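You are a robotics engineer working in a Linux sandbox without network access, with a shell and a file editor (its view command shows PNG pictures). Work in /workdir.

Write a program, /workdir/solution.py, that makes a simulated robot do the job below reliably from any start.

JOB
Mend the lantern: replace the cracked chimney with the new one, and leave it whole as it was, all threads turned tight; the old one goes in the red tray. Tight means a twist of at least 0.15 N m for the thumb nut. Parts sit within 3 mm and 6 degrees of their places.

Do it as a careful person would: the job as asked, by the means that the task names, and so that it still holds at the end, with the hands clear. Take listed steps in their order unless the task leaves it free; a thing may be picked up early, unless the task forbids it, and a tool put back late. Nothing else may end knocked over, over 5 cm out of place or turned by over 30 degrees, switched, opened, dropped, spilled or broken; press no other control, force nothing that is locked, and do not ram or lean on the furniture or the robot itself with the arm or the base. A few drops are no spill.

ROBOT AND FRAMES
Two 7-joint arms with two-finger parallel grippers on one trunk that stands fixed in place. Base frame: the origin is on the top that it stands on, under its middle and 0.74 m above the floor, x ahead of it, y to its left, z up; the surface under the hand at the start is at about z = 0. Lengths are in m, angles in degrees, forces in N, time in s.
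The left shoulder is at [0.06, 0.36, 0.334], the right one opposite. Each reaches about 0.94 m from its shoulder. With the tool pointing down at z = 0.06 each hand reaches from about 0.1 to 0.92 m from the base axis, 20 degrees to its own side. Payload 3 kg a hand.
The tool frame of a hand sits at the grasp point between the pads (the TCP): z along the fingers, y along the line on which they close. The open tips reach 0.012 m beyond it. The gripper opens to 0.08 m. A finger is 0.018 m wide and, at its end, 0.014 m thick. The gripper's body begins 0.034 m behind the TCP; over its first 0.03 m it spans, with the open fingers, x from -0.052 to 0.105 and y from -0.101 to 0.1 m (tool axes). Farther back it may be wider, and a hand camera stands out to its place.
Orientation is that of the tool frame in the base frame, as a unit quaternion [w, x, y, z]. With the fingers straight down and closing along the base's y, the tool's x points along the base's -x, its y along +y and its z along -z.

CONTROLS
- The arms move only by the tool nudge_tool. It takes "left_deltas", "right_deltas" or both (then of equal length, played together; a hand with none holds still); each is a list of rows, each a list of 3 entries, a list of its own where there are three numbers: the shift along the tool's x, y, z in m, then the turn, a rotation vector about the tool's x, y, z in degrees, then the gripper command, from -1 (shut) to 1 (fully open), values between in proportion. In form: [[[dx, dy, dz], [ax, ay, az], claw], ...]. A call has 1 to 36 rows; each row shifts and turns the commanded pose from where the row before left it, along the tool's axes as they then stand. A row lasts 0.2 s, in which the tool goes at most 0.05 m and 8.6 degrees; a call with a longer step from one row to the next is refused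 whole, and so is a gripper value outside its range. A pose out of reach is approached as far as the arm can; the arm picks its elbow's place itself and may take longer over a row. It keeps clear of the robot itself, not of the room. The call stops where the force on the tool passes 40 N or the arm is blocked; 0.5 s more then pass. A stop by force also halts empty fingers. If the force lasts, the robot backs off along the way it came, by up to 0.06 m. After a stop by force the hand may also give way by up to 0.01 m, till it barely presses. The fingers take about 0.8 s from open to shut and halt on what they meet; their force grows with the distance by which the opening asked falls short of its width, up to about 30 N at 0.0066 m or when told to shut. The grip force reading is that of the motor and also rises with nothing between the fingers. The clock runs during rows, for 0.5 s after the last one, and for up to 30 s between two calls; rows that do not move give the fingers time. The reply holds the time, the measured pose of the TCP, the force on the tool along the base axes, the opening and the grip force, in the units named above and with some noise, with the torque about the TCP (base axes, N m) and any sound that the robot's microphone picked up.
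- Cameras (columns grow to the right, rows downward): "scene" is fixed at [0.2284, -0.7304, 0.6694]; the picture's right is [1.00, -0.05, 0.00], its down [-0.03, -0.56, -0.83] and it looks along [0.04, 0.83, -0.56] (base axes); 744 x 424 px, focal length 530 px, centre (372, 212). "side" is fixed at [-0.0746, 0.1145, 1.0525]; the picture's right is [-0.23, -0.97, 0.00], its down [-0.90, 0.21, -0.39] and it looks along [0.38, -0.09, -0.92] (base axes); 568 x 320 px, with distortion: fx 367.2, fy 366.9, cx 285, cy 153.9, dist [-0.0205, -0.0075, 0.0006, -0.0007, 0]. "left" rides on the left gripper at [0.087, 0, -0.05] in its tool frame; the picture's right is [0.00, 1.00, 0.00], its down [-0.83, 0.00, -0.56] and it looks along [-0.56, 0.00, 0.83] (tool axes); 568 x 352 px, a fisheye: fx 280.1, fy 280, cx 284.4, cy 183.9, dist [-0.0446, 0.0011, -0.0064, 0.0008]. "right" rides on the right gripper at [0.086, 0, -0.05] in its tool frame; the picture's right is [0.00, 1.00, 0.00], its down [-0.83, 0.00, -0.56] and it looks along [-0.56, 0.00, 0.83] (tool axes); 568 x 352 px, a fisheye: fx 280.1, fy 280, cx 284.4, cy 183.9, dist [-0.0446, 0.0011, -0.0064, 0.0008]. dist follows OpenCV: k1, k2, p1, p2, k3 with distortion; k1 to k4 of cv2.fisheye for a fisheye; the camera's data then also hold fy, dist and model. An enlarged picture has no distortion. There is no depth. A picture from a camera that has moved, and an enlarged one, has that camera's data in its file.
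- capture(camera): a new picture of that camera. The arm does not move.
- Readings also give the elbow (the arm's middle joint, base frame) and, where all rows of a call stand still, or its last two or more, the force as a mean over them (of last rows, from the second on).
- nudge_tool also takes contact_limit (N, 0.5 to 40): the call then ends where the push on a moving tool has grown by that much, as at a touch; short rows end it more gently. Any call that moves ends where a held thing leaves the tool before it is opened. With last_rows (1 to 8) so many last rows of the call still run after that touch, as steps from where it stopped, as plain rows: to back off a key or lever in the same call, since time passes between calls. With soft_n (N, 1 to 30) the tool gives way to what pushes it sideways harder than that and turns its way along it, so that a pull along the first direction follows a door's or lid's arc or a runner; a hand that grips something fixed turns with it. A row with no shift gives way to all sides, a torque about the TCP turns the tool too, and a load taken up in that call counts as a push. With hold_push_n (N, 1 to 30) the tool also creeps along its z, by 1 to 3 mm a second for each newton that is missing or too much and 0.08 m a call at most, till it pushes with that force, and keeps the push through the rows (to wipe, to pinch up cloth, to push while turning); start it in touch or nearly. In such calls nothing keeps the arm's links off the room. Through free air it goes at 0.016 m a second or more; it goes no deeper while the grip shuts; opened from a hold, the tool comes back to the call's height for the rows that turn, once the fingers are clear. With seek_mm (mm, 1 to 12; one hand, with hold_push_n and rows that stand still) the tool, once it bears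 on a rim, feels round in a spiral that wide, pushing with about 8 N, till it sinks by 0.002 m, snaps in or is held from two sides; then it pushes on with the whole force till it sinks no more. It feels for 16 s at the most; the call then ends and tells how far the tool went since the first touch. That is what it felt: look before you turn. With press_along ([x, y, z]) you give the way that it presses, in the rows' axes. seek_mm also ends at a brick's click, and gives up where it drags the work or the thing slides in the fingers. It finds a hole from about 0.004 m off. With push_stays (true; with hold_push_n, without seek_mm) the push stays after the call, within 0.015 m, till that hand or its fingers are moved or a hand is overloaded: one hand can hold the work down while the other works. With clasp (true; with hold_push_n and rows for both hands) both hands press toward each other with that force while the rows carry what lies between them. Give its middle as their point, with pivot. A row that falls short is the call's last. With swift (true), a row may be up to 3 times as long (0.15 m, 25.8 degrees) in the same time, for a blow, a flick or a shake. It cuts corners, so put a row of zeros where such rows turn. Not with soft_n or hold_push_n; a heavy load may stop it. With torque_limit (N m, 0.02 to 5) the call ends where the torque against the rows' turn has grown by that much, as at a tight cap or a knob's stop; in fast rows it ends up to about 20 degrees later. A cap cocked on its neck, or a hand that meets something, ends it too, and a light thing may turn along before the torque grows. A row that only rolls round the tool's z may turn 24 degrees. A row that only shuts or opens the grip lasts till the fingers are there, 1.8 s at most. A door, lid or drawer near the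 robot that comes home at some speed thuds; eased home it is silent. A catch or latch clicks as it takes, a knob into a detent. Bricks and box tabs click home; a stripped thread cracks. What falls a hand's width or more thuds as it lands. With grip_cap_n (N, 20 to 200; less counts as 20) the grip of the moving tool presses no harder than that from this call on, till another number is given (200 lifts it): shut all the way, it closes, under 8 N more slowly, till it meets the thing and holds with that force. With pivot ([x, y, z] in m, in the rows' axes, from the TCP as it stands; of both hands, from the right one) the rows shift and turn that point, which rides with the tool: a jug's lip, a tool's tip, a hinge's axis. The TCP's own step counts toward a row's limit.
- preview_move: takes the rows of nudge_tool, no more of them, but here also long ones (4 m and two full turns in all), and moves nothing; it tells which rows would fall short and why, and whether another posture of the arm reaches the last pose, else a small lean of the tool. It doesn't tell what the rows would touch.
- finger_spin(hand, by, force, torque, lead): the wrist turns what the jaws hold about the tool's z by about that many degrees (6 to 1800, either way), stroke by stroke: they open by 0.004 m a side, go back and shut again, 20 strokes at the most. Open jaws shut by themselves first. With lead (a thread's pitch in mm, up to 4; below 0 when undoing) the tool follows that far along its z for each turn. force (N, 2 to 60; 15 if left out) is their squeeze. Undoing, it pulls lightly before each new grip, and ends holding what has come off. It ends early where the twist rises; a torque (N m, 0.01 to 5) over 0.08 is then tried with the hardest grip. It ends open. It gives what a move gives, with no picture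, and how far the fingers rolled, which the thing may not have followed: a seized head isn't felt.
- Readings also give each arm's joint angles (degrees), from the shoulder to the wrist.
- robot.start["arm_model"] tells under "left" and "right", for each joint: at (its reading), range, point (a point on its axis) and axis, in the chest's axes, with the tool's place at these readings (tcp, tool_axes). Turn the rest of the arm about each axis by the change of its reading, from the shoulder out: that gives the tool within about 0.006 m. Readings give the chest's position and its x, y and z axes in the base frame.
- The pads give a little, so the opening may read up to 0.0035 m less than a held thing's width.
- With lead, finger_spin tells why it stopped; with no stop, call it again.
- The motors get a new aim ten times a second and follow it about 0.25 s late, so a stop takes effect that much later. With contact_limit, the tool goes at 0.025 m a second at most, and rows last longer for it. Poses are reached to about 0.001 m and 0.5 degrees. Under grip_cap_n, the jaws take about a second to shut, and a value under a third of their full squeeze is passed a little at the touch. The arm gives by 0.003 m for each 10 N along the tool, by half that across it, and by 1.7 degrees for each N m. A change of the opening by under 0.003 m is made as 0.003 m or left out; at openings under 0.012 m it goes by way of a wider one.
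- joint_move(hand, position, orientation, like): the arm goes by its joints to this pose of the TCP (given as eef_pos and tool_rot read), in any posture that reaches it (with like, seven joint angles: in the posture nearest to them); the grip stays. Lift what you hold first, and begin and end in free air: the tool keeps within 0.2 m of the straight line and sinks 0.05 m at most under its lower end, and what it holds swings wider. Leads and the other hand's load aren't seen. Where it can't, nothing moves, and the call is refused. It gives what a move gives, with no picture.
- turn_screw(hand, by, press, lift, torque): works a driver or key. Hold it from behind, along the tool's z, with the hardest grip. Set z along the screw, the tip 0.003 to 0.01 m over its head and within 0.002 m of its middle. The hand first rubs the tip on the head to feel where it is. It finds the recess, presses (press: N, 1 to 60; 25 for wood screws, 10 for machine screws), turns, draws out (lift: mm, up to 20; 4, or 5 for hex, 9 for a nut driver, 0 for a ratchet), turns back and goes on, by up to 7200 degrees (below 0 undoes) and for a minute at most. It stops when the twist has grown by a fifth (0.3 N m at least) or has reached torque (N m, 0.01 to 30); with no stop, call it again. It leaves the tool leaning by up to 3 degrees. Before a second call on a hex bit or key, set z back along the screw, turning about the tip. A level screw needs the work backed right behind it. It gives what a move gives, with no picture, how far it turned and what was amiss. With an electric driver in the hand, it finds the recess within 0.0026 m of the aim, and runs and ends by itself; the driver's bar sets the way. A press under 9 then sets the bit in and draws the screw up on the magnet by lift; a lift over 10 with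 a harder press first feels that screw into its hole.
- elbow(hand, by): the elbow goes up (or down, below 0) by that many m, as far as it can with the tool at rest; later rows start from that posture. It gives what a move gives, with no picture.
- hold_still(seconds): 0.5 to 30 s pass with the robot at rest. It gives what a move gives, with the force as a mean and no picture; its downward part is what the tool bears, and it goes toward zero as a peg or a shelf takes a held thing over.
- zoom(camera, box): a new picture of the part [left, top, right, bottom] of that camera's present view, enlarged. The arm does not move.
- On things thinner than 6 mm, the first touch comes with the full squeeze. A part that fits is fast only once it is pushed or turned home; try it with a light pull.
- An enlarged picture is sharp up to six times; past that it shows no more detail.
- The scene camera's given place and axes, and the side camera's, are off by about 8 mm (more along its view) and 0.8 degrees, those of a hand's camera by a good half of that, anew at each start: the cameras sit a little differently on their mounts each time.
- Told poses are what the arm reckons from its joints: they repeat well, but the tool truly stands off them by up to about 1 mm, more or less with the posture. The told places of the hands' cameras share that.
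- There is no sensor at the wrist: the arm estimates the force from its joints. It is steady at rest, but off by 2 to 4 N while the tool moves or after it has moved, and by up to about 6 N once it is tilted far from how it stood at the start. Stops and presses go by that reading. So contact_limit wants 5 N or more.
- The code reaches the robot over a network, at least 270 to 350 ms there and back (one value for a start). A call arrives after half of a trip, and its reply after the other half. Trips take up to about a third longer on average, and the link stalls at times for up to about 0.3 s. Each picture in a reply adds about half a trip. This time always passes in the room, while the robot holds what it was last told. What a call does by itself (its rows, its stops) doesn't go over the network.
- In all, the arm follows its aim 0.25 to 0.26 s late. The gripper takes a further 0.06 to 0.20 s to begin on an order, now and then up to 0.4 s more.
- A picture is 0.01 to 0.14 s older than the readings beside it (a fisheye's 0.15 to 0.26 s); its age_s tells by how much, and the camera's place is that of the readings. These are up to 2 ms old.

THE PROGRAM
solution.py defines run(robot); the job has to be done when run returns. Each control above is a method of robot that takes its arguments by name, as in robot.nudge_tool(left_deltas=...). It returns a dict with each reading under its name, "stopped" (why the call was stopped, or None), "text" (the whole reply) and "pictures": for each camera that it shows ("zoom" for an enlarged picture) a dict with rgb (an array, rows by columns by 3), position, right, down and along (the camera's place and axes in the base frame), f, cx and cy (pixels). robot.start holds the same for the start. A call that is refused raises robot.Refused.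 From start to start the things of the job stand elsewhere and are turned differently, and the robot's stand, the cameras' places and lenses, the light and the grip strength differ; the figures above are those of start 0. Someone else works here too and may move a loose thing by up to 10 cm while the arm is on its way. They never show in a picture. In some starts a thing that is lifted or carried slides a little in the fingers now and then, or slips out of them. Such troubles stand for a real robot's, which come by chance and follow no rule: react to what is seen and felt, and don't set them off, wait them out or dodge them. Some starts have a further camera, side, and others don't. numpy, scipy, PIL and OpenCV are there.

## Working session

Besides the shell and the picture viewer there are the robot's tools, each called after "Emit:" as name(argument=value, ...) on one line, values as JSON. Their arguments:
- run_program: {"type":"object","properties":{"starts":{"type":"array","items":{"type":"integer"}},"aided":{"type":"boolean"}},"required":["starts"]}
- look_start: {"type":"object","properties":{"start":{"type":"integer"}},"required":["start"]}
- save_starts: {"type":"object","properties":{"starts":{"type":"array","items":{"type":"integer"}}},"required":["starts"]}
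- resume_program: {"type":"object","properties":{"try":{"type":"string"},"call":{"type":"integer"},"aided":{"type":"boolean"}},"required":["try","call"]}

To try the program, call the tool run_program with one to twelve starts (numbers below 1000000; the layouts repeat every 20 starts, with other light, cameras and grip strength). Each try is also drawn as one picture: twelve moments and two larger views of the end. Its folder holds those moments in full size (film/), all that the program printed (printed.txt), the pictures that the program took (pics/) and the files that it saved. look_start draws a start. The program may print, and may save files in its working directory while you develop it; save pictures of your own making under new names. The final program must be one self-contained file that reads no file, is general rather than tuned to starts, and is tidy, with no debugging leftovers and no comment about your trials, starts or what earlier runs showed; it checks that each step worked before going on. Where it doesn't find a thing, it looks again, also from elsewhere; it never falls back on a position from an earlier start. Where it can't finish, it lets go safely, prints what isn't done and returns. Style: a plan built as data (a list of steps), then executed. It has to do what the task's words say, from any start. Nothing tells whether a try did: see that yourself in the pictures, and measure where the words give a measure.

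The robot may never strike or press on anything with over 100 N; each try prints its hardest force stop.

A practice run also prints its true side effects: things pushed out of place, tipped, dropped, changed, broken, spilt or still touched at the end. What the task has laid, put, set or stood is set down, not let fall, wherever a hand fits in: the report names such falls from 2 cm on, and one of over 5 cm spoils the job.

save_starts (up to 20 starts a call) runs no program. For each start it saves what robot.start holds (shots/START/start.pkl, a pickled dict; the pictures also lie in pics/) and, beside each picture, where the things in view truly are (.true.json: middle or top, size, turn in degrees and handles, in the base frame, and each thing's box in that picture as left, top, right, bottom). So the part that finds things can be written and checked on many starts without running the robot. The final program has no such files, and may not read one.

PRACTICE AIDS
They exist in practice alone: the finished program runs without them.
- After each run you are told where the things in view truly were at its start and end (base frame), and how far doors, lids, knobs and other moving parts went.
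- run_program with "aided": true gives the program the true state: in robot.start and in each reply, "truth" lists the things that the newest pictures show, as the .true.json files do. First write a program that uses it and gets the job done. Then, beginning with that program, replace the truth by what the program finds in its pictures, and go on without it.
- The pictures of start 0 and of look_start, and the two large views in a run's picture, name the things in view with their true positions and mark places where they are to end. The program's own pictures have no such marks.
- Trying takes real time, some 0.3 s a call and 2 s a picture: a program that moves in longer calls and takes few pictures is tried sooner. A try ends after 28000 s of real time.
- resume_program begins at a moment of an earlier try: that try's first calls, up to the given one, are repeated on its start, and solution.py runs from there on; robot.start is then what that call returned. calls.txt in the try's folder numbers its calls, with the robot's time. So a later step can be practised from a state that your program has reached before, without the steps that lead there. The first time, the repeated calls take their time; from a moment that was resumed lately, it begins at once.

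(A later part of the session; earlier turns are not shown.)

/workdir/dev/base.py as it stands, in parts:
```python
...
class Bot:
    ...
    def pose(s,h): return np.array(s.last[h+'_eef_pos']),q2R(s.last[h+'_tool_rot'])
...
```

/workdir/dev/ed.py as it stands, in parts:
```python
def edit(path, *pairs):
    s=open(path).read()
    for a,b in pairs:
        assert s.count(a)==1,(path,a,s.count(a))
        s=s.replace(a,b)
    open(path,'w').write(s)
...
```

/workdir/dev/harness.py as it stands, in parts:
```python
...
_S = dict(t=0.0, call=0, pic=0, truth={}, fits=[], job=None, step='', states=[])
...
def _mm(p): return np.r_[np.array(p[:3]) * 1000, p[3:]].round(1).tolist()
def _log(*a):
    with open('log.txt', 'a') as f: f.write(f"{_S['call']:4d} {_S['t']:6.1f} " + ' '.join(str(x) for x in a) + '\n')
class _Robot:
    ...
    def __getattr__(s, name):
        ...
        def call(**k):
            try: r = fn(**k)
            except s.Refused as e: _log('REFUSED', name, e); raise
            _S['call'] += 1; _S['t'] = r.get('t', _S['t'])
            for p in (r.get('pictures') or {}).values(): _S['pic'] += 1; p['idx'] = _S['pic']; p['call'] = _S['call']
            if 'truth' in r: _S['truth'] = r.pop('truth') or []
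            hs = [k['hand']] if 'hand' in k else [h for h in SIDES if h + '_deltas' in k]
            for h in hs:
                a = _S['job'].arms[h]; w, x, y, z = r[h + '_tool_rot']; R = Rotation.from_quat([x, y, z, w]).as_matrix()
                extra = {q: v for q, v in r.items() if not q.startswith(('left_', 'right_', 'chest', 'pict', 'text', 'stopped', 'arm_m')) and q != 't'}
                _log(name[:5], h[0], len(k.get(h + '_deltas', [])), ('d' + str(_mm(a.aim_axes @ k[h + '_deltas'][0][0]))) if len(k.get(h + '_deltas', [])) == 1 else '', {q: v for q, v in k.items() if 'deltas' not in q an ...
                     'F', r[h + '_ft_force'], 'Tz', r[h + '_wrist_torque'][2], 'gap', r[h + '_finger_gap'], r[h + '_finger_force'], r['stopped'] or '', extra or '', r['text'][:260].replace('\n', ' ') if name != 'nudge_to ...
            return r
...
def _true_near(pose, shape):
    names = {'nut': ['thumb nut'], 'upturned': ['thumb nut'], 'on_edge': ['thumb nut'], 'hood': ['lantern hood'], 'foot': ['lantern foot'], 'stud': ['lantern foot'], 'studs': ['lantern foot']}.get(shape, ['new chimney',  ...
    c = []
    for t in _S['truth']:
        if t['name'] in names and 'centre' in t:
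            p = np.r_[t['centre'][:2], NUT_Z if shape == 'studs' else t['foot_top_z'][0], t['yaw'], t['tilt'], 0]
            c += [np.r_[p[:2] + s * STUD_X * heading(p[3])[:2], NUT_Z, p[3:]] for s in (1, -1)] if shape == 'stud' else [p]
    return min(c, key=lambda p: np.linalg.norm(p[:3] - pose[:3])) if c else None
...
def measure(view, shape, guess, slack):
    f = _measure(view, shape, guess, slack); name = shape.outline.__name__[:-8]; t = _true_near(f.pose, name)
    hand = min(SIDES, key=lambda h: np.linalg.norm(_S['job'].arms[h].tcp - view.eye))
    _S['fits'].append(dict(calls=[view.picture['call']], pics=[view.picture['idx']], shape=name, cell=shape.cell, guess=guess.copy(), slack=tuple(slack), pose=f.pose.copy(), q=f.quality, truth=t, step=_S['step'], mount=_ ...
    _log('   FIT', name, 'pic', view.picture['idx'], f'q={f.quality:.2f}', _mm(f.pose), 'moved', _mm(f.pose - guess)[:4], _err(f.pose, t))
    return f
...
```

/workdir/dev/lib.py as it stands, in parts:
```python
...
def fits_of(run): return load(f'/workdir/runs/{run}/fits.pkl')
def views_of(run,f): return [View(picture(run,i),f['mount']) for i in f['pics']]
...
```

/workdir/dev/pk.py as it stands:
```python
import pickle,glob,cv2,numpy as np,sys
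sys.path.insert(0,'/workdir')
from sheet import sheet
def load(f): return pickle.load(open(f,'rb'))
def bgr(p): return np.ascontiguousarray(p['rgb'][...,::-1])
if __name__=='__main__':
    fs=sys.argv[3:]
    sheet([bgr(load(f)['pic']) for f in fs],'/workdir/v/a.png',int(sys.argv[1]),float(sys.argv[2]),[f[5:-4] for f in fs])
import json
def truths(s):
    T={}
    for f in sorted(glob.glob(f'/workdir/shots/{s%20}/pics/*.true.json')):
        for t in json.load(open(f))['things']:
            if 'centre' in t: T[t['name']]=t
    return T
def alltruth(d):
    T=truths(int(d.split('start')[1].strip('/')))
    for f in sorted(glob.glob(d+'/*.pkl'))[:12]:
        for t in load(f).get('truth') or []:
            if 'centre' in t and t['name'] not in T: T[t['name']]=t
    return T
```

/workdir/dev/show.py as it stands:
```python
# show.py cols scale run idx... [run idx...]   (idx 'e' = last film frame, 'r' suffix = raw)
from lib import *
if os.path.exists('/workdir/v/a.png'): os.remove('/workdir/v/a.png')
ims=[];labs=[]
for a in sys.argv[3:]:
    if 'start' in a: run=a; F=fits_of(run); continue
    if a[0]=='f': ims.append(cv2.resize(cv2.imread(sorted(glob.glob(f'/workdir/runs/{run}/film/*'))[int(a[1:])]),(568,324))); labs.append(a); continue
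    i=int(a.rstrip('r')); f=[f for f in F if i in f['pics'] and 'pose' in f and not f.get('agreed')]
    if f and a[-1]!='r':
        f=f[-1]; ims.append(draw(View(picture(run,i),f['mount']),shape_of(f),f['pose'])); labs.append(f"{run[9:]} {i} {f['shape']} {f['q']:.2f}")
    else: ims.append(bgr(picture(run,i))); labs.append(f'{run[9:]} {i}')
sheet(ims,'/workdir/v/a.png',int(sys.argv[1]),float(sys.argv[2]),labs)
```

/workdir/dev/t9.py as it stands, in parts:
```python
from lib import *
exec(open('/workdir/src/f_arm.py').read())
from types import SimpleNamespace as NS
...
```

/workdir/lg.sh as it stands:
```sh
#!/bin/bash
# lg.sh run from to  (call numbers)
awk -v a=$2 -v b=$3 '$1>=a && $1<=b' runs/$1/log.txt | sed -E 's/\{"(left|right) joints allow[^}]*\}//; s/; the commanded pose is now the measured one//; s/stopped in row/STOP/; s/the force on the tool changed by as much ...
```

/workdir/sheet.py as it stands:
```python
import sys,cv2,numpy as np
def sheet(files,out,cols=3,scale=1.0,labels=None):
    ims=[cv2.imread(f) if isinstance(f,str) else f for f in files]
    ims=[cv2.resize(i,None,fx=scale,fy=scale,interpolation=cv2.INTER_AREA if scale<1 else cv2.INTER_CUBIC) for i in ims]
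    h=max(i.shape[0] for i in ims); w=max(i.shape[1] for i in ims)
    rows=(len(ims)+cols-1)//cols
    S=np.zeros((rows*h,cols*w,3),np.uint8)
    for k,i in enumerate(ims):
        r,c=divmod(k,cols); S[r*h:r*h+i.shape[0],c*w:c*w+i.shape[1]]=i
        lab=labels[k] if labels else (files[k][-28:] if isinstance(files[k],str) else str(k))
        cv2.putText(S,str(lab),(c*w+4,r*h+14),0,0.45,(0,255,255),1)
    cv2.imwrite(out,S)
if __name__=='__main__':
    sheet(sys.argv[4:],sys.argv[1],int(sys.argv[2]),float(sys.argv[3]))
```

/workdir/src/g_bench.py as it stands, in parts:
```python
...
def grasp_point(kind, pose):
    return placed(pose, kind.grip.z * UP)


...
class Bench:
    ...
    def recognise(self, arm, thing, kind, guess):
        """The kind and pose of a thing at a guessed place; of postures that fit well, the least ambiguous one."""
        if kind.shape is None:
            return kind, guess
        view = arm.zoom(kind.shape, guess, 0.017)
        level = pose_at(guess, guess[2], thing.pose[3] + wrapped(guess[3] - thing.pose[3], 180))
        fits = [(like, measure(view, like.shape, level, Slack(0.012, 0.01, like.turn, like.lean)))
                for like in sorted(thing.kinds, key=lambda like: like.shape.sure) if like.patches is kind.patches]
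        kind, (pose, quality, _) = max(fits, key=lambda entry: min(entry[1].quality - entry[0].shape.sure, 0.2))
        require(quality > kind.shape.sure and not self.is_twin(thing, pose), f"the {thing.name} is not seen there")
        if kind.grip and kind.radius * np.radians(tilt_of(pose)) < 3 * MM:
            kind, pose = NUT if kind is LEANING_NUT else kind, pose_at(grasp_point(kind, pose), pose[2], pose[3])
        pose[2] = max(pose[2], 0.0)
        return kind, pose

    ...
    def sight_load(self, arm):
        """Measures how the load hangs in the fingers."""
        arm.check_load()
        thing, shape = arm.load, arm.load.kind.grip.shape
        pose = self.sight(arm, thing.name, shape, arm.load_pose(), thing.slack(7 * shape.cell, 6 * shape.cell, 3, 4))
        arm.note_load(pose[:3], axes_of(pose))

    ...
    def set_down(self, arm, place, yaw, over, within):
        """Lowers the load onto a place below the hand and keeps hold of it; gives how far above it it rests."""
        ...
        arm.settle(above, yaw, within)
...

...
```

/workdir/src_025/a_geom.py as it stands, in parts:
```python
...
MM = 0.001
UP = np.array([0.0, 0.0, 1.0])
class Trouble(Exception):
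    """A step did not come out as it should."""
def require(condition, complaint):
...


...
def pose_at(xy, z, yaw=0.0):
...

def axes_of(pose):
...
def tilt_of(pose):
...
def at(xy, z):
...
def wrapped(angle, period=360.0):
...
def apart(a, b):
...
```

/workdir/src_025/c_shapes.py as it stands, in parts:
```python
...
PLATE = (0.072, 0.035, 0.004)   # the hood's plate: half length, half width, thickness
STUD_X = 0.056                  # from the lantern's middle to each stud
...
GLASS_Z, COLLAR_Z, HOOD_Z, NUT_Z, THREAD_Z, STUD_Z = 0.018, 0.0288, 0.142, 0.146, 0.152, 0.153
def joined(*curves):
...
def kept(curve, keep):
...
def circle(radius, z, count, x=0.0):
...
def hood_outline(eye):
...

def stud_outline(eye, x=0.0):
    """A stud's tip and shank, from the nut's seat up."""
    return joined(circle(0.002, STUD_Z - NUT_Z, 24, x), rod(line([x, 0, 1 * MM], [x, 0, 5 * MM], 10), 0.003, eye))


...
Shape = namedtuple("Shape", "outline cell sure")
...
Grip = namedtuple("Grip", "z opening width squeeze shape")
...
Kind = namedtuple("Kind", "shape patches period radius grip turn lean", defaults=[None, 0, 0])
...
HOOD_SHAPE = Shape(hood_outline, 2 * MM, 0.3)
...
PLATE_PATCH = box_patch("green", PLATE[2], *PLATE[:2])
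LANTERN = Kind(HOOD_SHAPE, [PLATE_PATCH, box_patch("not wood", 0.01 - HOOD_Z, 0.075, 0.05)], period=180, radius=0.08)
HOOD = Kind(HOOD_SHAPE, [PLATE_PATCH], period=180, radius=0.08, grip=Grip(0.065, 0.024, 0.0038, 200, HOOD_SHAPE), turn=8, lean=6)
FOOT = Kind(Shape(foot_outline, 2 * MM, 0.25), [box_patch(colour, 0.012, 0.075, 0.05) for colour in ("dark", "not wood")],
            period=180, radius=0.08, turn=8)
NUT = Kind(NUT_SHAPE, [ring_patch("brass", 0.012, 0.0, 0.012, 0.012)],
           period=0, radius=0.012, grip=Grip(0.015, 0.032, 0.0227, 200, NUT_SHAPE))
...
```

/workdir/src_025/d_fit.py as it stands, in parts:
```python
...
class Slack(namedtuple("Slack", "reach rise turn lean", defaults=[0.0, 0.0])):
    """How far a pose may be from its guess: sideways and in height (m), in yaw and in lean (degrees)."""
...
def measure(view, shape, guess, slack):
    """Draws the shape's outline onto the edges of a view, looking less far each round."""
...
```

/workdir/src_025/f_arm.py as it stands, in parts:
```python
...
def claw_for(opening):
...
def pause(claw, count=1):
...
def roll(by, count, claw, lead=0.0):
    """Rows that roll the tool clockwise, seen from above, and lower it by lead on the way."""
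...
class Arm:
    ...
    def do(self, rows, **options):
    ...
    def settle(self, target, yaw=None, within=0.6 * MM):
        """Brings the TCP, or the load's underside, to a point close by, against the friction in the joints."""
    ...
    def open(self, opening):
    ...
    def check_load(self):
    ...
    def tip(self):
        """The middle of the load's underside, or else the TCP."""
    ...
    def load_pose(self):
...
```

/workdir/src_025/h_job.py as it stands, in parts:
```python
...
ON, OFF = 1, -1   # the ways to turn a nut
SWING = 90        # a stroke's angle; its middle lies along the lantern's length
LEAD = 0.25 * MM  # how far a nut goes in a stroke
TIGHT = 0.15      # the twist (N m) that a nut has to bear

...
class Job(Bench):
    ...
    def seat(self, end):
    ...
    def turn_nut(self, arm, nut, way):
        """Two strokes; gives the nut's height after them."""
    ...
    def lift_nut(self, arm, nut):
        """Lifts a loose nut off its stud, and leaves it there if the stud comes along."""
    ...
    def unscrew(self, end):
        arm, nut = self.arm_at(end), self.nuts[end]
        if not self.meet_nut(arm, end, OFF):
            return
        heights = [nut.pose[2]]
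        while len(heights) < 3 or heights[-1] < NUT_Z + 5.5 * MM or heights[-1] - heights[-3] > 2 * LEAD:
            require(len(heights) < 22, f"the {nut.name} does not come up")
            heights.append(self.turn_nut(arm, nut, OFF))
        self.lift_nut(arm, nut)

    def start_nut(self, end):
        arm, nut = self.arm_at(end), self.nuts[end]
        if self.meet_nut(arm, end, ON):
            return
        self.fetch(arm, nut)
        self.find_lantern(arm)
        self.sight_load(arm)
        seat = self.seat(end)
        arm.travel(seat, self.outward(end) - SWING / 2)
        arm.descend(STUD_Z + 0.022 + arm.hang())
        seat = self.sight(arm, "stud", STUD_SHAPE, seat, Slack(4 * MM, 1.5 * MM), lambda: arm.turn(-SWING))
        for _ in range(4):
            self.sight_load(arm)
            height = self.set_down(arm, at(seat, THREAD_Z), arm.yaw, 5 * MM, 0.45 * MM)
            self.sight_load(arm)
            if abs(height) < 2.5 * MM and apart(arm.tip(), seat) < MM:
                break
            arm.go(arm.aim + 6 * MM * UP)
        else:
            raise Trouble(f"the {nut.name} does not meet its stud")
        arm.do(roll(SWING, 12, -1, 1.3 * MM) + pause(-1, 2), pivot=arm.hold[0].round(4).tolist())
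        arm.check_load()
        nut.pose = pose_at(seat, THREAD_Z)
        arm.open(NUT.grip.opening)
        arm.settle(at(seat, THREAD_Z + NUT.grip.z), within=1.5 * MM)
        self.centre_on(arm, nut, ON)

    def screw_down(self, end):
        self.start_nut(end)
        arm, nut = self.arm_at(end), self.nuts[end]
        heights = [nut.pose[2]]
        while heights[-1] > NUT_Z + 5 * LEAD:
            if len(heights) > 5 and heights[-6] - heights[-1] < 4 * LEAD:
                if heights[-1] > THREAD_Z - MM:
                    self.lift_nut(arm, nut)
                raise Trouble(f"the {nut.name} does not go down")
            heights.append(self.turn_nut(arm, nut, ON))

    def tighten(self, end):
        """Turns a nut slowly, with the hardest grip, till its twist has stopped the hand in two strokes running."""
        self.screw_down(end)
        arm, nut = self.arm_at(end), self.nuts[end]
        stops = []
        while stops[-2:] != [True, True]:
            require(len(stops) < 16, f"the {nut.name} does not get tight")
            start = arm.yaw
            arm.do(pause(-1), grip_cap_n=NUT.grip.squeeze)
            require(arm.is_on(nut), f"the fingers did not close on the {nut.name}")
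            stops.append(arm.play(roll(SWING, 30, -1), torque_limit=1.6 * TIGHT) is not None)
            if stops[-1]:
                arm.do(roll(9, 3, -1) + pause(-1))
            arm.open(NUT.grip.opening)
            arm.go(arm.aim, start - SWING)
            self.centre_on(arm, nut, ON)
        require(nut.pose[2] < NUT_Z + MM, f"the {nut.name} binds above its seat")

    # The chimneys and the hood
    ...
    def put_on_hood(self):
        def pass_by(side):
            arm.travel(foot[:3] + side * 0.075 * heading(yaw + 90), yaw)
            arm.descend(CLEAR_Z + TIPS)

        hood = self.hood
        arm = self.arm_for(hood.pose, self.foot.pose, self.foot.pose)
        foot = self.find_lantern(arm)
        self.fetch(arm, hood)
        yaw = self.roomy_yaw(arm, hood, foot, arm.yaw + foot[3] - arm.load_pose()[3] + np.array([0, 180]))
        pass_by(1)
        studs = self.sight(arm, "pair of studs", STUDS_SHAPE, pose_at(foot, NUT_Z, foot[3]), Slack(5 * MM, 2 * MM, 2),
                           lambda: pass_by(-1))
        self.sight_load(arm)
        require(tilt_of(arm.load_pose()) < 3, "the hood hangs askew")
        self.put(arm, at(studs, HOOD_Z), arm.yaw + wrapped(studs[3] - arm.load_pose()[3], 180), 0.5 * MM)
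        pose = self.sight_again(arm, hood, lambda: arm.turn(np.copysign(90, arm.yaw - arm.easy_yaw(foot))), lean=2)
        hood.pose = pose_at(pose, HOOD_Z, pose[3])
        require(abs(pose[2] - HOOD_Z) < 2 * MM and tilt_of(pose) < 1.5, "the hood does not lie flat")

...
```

```bash
cd /workdir && cat > dev/hoodload.py <<'E'
import re,sys,glob; sys.path.insert(0,'/workdir/dev')
from pk import *
for d in sorted(glob.glob('/workdir/runs/'+sys.argv[1]+'*')):
    fits=[f for f in load(d+'/fits.pkl') if 'pose' in f and f['step'].startswith('put the hood')]
    out=''
    for i,f in enumerate(fits):
        if f['shape']=='studs' and f.get('agreed') and f['truth'] is not None:
            g=fits[i+1]; e=(g['pose'][:2]-g['truth'][:2]-f['pose'][:2]+f['truth'][:2])*1000
            out+=f" | pic{g['pics'][0]} q{g['q']:.2f} pitch {g['pose'][4]:.1f} roll {g['pose'][5]:.1f} true {g['truth'][4]:.0f} dyaw {g['pose'][3]-g['guess'][3]:.1f} relerr {e.round(1)}"
    print(d[-2:],out)
E
python3 dev/hoodload.py 025; python3 dev/show.py 3 0.8 025_start43 111 && cp v/a.png v/b.png;  ./lg.sh 025_start43 301 345 150 | grep "FIT hood" | tail -4
```

```text
40  | pic111 q0.51 pitch -0.1 roll 0.3 true 0 dyaw -0.7 relerr [ 0. -0.]
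41  | pic109 q0.47 pitch 0.3 roll -0.2 true 0 dyaw 0.1 relerr [-0.8  0.4]
42  | pic109 q0.47 pitch -0.2 roll -0.3 true 0 dyaw -0.4 relerr [-0.4  0. ]
43  | pic111 q0.48 pitch 3.3 roll 0.8 true 0 dyaw 0.9 relerr [-0.4 -0.3] | pic118 q0.47 pitch 0.2 roll 0.4 true 0 dyaw 0.1 relerr [-0.6  0.3]
44  | pic115 q0.48 pitch 0.6 roll -0.6 true 1 dyaw 0.2 relerr [ 0.3 -0.5]
45  | pic113 q0.48 pitch -2.2 roll -0.1 true 0 dyaw -0.5 relerr [ 0.3 -0.4]
46  | pic113 q0.40 pitch -0.6 roll -0.1 true 0 dyaw -0.1 relerr [-0.2  0.3]
47  | pic109 q0.52 pitch 0.2 roll -0.1 true 1 dyaw -0.2 relerr [ 0.6 -0.2]
48  | pic117 q0.59 pitch -2.4 roll 0.2 true 0 dyaw -1.3 relerr [1.1 0.5]
49  | pic109 q0.65 pitch 1.3 roll 0.1 true 0 dyaw 0.3 relerr [-0.4 -0.6]
50  | pic117 q0.50 pitch -0.6 roll -0.2 true 1 dyaw -0.1 relerr [ 0.7 -0.3]
51  | pic109 q0.50 pitch -3.0 roll -0.7 true 1 dyaw 1.0 relerr [-0.1  0.9] | pic116 q0.44 pitch 0.2 roll 0.6 true 1 dyaw -0.5 relerr [-0.2  0. ]
 328 717.6 FIT hood pic 118 q=0.47 [403.0,26.6,239.0,93.4,0.2,0.4] moved [-0.1,-0.5,0.5,0.1] err [-1.0,-1.4,0.0] 0 tilt 0.0
 336 732.5 FIT hood pic 119 q=0.84 [327.5,23.1,142.1,93.4] moved [-0.4,0.3,0.1,0.0] err [-0.5,-0.9,0.1] 0 tilt 0.0
 337 732.5 FIT hood pic 120 q=0.82 [327.4,23.0,142.1,93.5,-0.1,0.2] moved [-0.1,-0.0,-0.0,0.0] err [-0.6,-1.0,0.1] 0 tilt 0.0
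 339 735.3 FIT hood pic 121 q=0.87 [327.8,22.7,142.5,93.2,0.3,-0.1] moved [0.3,-0.4,0.4,-0.2] err [-0.2,-1.3,0.5] 0 tilt 0.0
```

View /workdir/v/b.png

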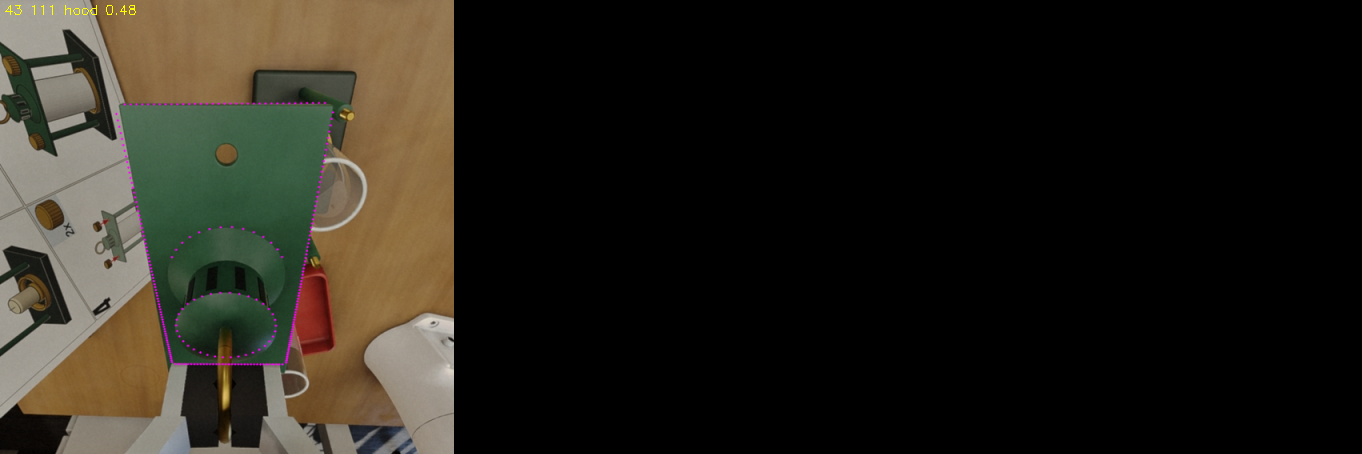

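```bash
cd /workdir && cat dev/lib.py | head -50
```

```text
import sys; sys.path.insert(0,'/workdir/dev')
from pk import *
import os,time
for _f in sorted(glob.glob('/workdir/src/[a-e]_*.py')): exec(open(_f).read())
np.set_printoptions(precision=3,suppress=True,linewidth=200)
def draw(view,shape=None,pose=None,matches=(),up=1):
    im=cv2.resize(bgr(view.picture),None,fx=up,fy=up,interpolation=cv2.INTER_CUBIC)
    q=lambda u:tuple(int(v) for v in np.round(((np.clip(u,-5000,5000)+0.5)*up-0.5)*16))
    if shape:
        for u in outline_in(view,shape,pose)[1]: cv2.circle(im,q(u),12,(255,0,255),-1,cv2.LINE_AA,4)
    for m in matches:
        if m.view is view:
            for u,w in zip(m.pixels,m.weights):
                if w>0.2: cv2.circle(im,q(u),8,(255,255,0),-1,cv2.LINE_AA,4)
    return im
def mm(p): return np.r_[np.array(p[:3])*1000,p[3:]].round(2)
def picture(run,idx):
    fs=[f for f in sorted(glob.glob(f'/workdir/runs/{run}/pics/*.png'),key=lambda f:int(os.path.basename(f).split('_')[0])) if '/000_' not in f]
    f=fs[idx-1]; j=json.load(open(f[:-4]+'.json'))
    p={k:(np.array(v) if isinstance(v,list) else v) for k,v in j.items()}; p['rgb']=cv2.imread(f)[...,::-1].copy(); return p
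def fits_of(run): return load(f'/workdir/runs/{run}/fits.pkl')
def views_of(run,f): return [View(picture(run,i),f['mount']) for i in f['pics']]
def shape_of(f): return Shape(globals()[f['shape']+'_outline'],f['cell'],0)
def refit(run,f): return measure(views_of(run,f)[-1],shape_of(f),f['guess'],Slack(*f['slack']))
```

```bash
cd /workdir && cat > dev/hung.py <<'E'
from lib import *
def make(hole,cut):
    def hung_outline(eye):
        near=np.sign(eye[0]); whole=hood_outline(eye)
        return joined(kept(whole, near*whole[0][:,0]>-cut), circle(hole,PLATE[2],36,near*STUD_X))
    return Shape(hung_outline,2*MM,0.3)
cases=[]
for d in sorted(glob.glob('/workdir/runs/025*')+glob.glob('/workdir/runs/022*')):
    run=os.path.basename(d); fits=[f for f in fits_of(run) if 'pose' in f]
    for i,f in enumerate(fits):
        if f['shape']=='hood' and f['by'].startswith('sight_load') and f['truth'] is not None and f['q']>0.2:
            cases.append((run,f,views_of(run,f)[-1]))
print(len(cases))
for name,shape in [('old',HOOD_SHAPE)]+[(f'{h} {c}',make(h*MM,c)) for h,c in ((3.6,0.04),(3.9,0.04),(4.2,0.04),(3.9,0.02),(3.9,0.06))]:
    R=[]
    for run,f,v in cases:
        g=measure(v,shape,f['guess'],Slack(*f['slack'])); e=(g.pose[:3]-f['truth'][:3])@axes_of(g.pose)*1000*np.sign(((v.eye-g.pose[:3])@axes_of(g.pose))[0])
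        R.append([g.quality,g.pose[4]*np.sign(((v.eye-g.pose[:3])@axes_of(g.pose))[0]),g.pose[5],wrapped(g.pose[3]-f['truth'][3],180),e[0],e[1],(g.pose[2]-f['truth'][2])*1000,f['truth'][4]])
    R=np.array(R); ok=R[:,-1]<2
    print(name,'minq %.2f'%R[:,0].min(),'mean',R[ok].mean(0)[:7].round(2),'sd',R[ok].std(0)[:7].round(2),'max',abs(R[ok]).max(0)[1:4].round(1), R[~ok][:,[1,2,7]].round(1).tolist())
E
cd dev && python3 hung.py
```

```text
47
old minq 0.40 mean [ 0.52 -0.29  0.06 -0.35  0.56 -0.08  0.33] sd [0.07 0.98 0.47 0.43 0.65 0.58 0.73] max [3.3 1.4 1.2] []
3.6 0.04 minq 0.56 mean [ 0.66  0.19  0.08 -0.35  0.53 -0.08  0.58] sd [0.04 0.4  0.46 0.36 0.63 0.54 0.6 ] max [1.  1.4 1.2] []
3.9 0.04 minq 0.50 mean [ 0.74  0.27  0.07 -0.35  0.54 -0.08  0.58] sd [0.06 0.4  0.44 0.36 0.62 0.54 0.6 ] max [1.1 1.3 1.2] []
4.2 0.04 minq 0.53 mean [ 0.66  0.15  0.08 -0.36  0.5  -0.08  0.56] sd [0.05 0.41 0.44 0.36 0.62 0.54 0.6 ] max [1.  1.4 1.2] []
3.9 0.02 minq 0.52 mean [ 0.75  0.41  0.08 -0.34  0.54 -0.09  0.71] sd [0.05 0.37 0.43 0.36 0.63 0.55 0.54] max [1.2 1.3 1.1] []
3.9 0.06 minq 0.50 mean [ 0.73  0.22  0.07 -0.36  0.55 -0.08  0.54] sd [0.06 0.38 0.44 0.35 0.63 0.55 0.6 ] max [1.1 1.4 1.2] []
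```

```bash
cd /workdir && cat > /tmp/e4.py <<'E'
import sys; sys.path.insert(0,'/workdir/dev')
from ed import *
G='/workdir/src/g_bench.py'; F='/workdir/src/f_arm.py'; H='/workdir/src/h_job.py'; C='/workdir/src/c_shapes.py'
edit(C,('''def stud_outline(eye, x=0.0):''','''def hung_outline(eye):
    """A hood in the fingers, which hide its far end."""
    near, whole = np.sign(eye[0]), hood_outline(eye)
    return joined(kept(whole, near * whole[0][:, 0] > -0.04), circle(0.0039, PLATE[2], 36, near * STUD_X))


def stud_outline(eye, x=0.0):'''),
('''HOOD = Kind(HOOD_SHAPE, [PLATE_PATCH], period=180, radius=0.08, grip=Grip(0.065, 0.024, 0.0038, 200, HOOD_SHAPE), turn=8, lean=6)
''','''HOOD = Kind(HOOD_SHAPE, [PLATE_PATCH], period=180, radius=0.08, turn=8, lean=6,
            grip=Grip(0.065, 0.024, 0.0038, 200, Shape(hung_outline, 2 * MM, 0.3)))
'''))
edit(G,('''        fits = [(like, measure(view, like.shape, level, Slack(0.012, 0.01, like.turn, like.lean)))
                for like in sorted(thing.kinds, key=lambda like: like.shape.sure) if like.patches is kind.patches]
''','''        likes = sorted((like for like in thing.kinds if like.patches is kind.patches), key=lambda like: like.shape.sure)
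        fits = [(like, measure(view, like.shape, level, Slack(0.012, rise, like.turn, like.lean)))
                for like in likes for rise in (3 * MM, 0.012)]
'''))
edit(H,('''        while len(heights) < 3 or heights[-1] < NUT_Z + 5.5 * MM or heights[-1] - heights[-3] > 2 * LEAD:
            require(len(heights) < 22, f"the {nut.name} does not come up")
''','''        while len(heights) < STROKES / 2 + 2 or heights[-1] - heights[-3] > 2 * LEAD or heights[-1] < THREAD_Z - 2 * MM:
            require(len(heights) < STROKES, f"the {nut.name} does not come up")
'''),
('''TIGHT = 0.15 ''','''STROKES = 24      # how many it takes over the whole thread
TIGHT = 0.15 '''),
('''        for _ in range(4):
            self.sight_load(arm)
            height = self.set_down(arm, at(seat, THREAD_Z), arm.yaw, 5 * MM, 0.45 * MM)
            self.sight_load(arm)
            if abs(height) < 2.5 * MM and apart(arm.tip(), seat) < MM:
                break
''','''        entry = seat[:3] + (THREAD_Z - NUT_Z) * UP
        for within in np.linspace(1.0, 1.6, 5) * MM:
            self.sight_load(arm)
            self.set_down(arm, entry, arm.yaw, 5 * MM, 0.45 * MM)
            self.sight_load(arm)
            gap = arm.tip()[2] - entry[2]
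            if abs(gap) < 2 * MM and apart(arm.tip(), entry) < within:
                break
'''),
('''roll(SWING, 12, -1, 1.3 * MM) + pause(-1, 2)''','''roll(SWING, 12, -1, round(max(gap, 0) + 1.2 * MM, 4)) + pause(-1, 2)'''),
('''        nut.pose = pose_at(seat, THREAD_Z)
        arm.open(NUT.grip.opening)
        arm.settle(at(seat, THREAD_Z + NUT.grip.z), within=1.5 * MM)
''','''        nut.pose = pose_at(entry, entry[2])
        arm.open(NUT.grip.opening)
        arm.settle(grasp_point(NUT, nut.pose), within=1.5 * MM)
'''),
('''        while heights[-1] > NUT_Z + 5 * LEAD:
            if len(heights) > 5 and heights[-6] - heights[-1] < 4 * LEAD:
                if heights[-1] > THREAD_Z - MM:
                    self.lift_nut(arm, nut)
                raise Trouble(f"the {nut.name} does not go down")
            heights.append(self.turn_nut(arm, nut, ON))
''','''        while heights[-1] > NUT_Z + 5 * LEAD and (len(heights) < 6 or heights[-6] - heights[-1] > 4 * LEAD):
            heights.append(self.turn_nut(arm, nut, ON))
        if heights[-1] > THREAD_Z - MM:
            self.lift_nut(arm, nut)
        require(heights[-1] < NUT_Z + 2.5 * MM, f"the {nut.name} does not go down")
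'''),
("in two strokes running","in three strokes running"),
('''        while stops[-2:] != [True, True]:
            require(len(stops) < 16,''','''        while stops[-3:] != [True] * 3:
            require(len(stops) < STROKES,'''),
('''        require(nut.pose[2] < NUT_Z + MM, f"the {nut.name} binds above its seat")
''',''),
("tilt_of(arm.load_pose()) < 3,","tilt_of(arm.load_pose()) < 4,"))
edit('/workdir/dev/harness.py',("'hood': ['lantern hood'],","'hood': ['lantern hood'], 'hung': ['lantern hood'],"),
("    _log('   FIT', name,","    if f.quality > shape.sure - 0.1 or name not in ('upturned', 'on_edge'): _log('   FIT', name,"),
("if 'truth' in r: _S['truth'] = r.pop('truth') or []","if 'truth' in r: _S['truth'] = r.pop('truth') or []; _S['aided'] = True\n            if any(w in r.get('text', '') for w in ('thud', 'crack', 'click', 'sound')): _log('SOUND', r['text'][-200:].replace('\\n', ' ') if 0 else [l for l in r['text'].split('\\n') if any(w in l for w in ('thud', 'click', 'sound', 'crack')) and 'cracked chimney' not in l])"))
E
python3 /tmp/e4.py
cat > dev/inject.py <<'E'

# fault injection, in aided practice only: lets go of a carried thing at a random moment
_rng = None; _done = set()
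_go = Arm.go
def _go_drop(self, target, yaw=None, step=None):
    global _rng
    if _rng is None: _rng = np.random.default_rng(int(self.robot.start['pictures']['scene']['rgb'].sum()) % 100000)
    d = np.linalg.norm(target - self.aim)
    if _S.get('aided') and self.load and not self.tilt and d > 0.05 and _S['step'] not in _done and _rng.random() < _P.get(self.load.name.split()[-1], 0) * min(d / 0.5, 1):
        _done.add(_S['step']); u = _rng.random(); yaw = self.yaw if yaw is None else yaw
        _go(self, self.aim + u * (target - self.aim), self.yaw + u * (yaw - self.yaw), step)
        _log('INJECT', self.load.name, _mm(self.tip())); print('  drop', self.load.name, self.tip().round(2))
        self.do(pause(claw_for(min(self.opening + 0.006, 0.08)))); self.do(pause(-1)); self.check_load()
    _go(self, target, yaw, step)
Arm.go = _go_drop
_P = {'nut': 0.45, 'hood': 0.45, 'chimney': 0.45}
E
./build.sh dev/inject.py && rm -rf src_026 && cp -r src src_026; sed -n '/def screw_down/,/# The chimneys/p' src/h_job.py
```

```text
undefined colour in top
undefined z in top
undefined n in top
undefined v in top
1605 solution.py
    def screw_down(self, end):
        self.start_nut(end)
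        arm, nut = self.arm_at(end), self.nuts[end]
        heights = [nut.pose[2]]
        while heights[-1] > NUT_Z + 5 * LEAD and (len(heights) < 6 or heights[-6] - heights[-1] > 4 * LEAD):
            heights.append(self.turn_nut(arm, nut, ON))
        if heights[-1] > THREAD_Z - MM:
            self.lift_nut(arm, nut)
        require(heights[-1] < NUT_Z + 2.5 * MM, f"the {nut.name} does not go down")

    def tighten(self, end):
        """Turns a nut slowly, with the hardest grip, till its twist has stopped the hand in three strokes running."""
        self.screw_down(end)
        arm, nut = self.arm_at(end), self.nuts[end]
        stops = []
        while stops[-3:] != [True] * 3:
            require(len(stops) < STROKES, f"the {nut.name} does not get tight")
            start = arm.yaw
            arm.do(pause(-1), grip_cap_n=NUT.grip.squeeze)
            require(arm.is_on(nut), f"the fingers did not close on the {nut.name}")
            stops.append(arm.play(roll(SWING, 30, -1), torque_limit=1.6 * TIGHT) is not None)
            if stops[-1]:
                arm.do(roll(9, 3, -1) + pause(-1))
            arm.open(NUT.grip.opening)
            arm.go(arm.aim, start - SWING)
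            self.centre_on(arm, nut, ON)

    # The chimneys and the hood
```

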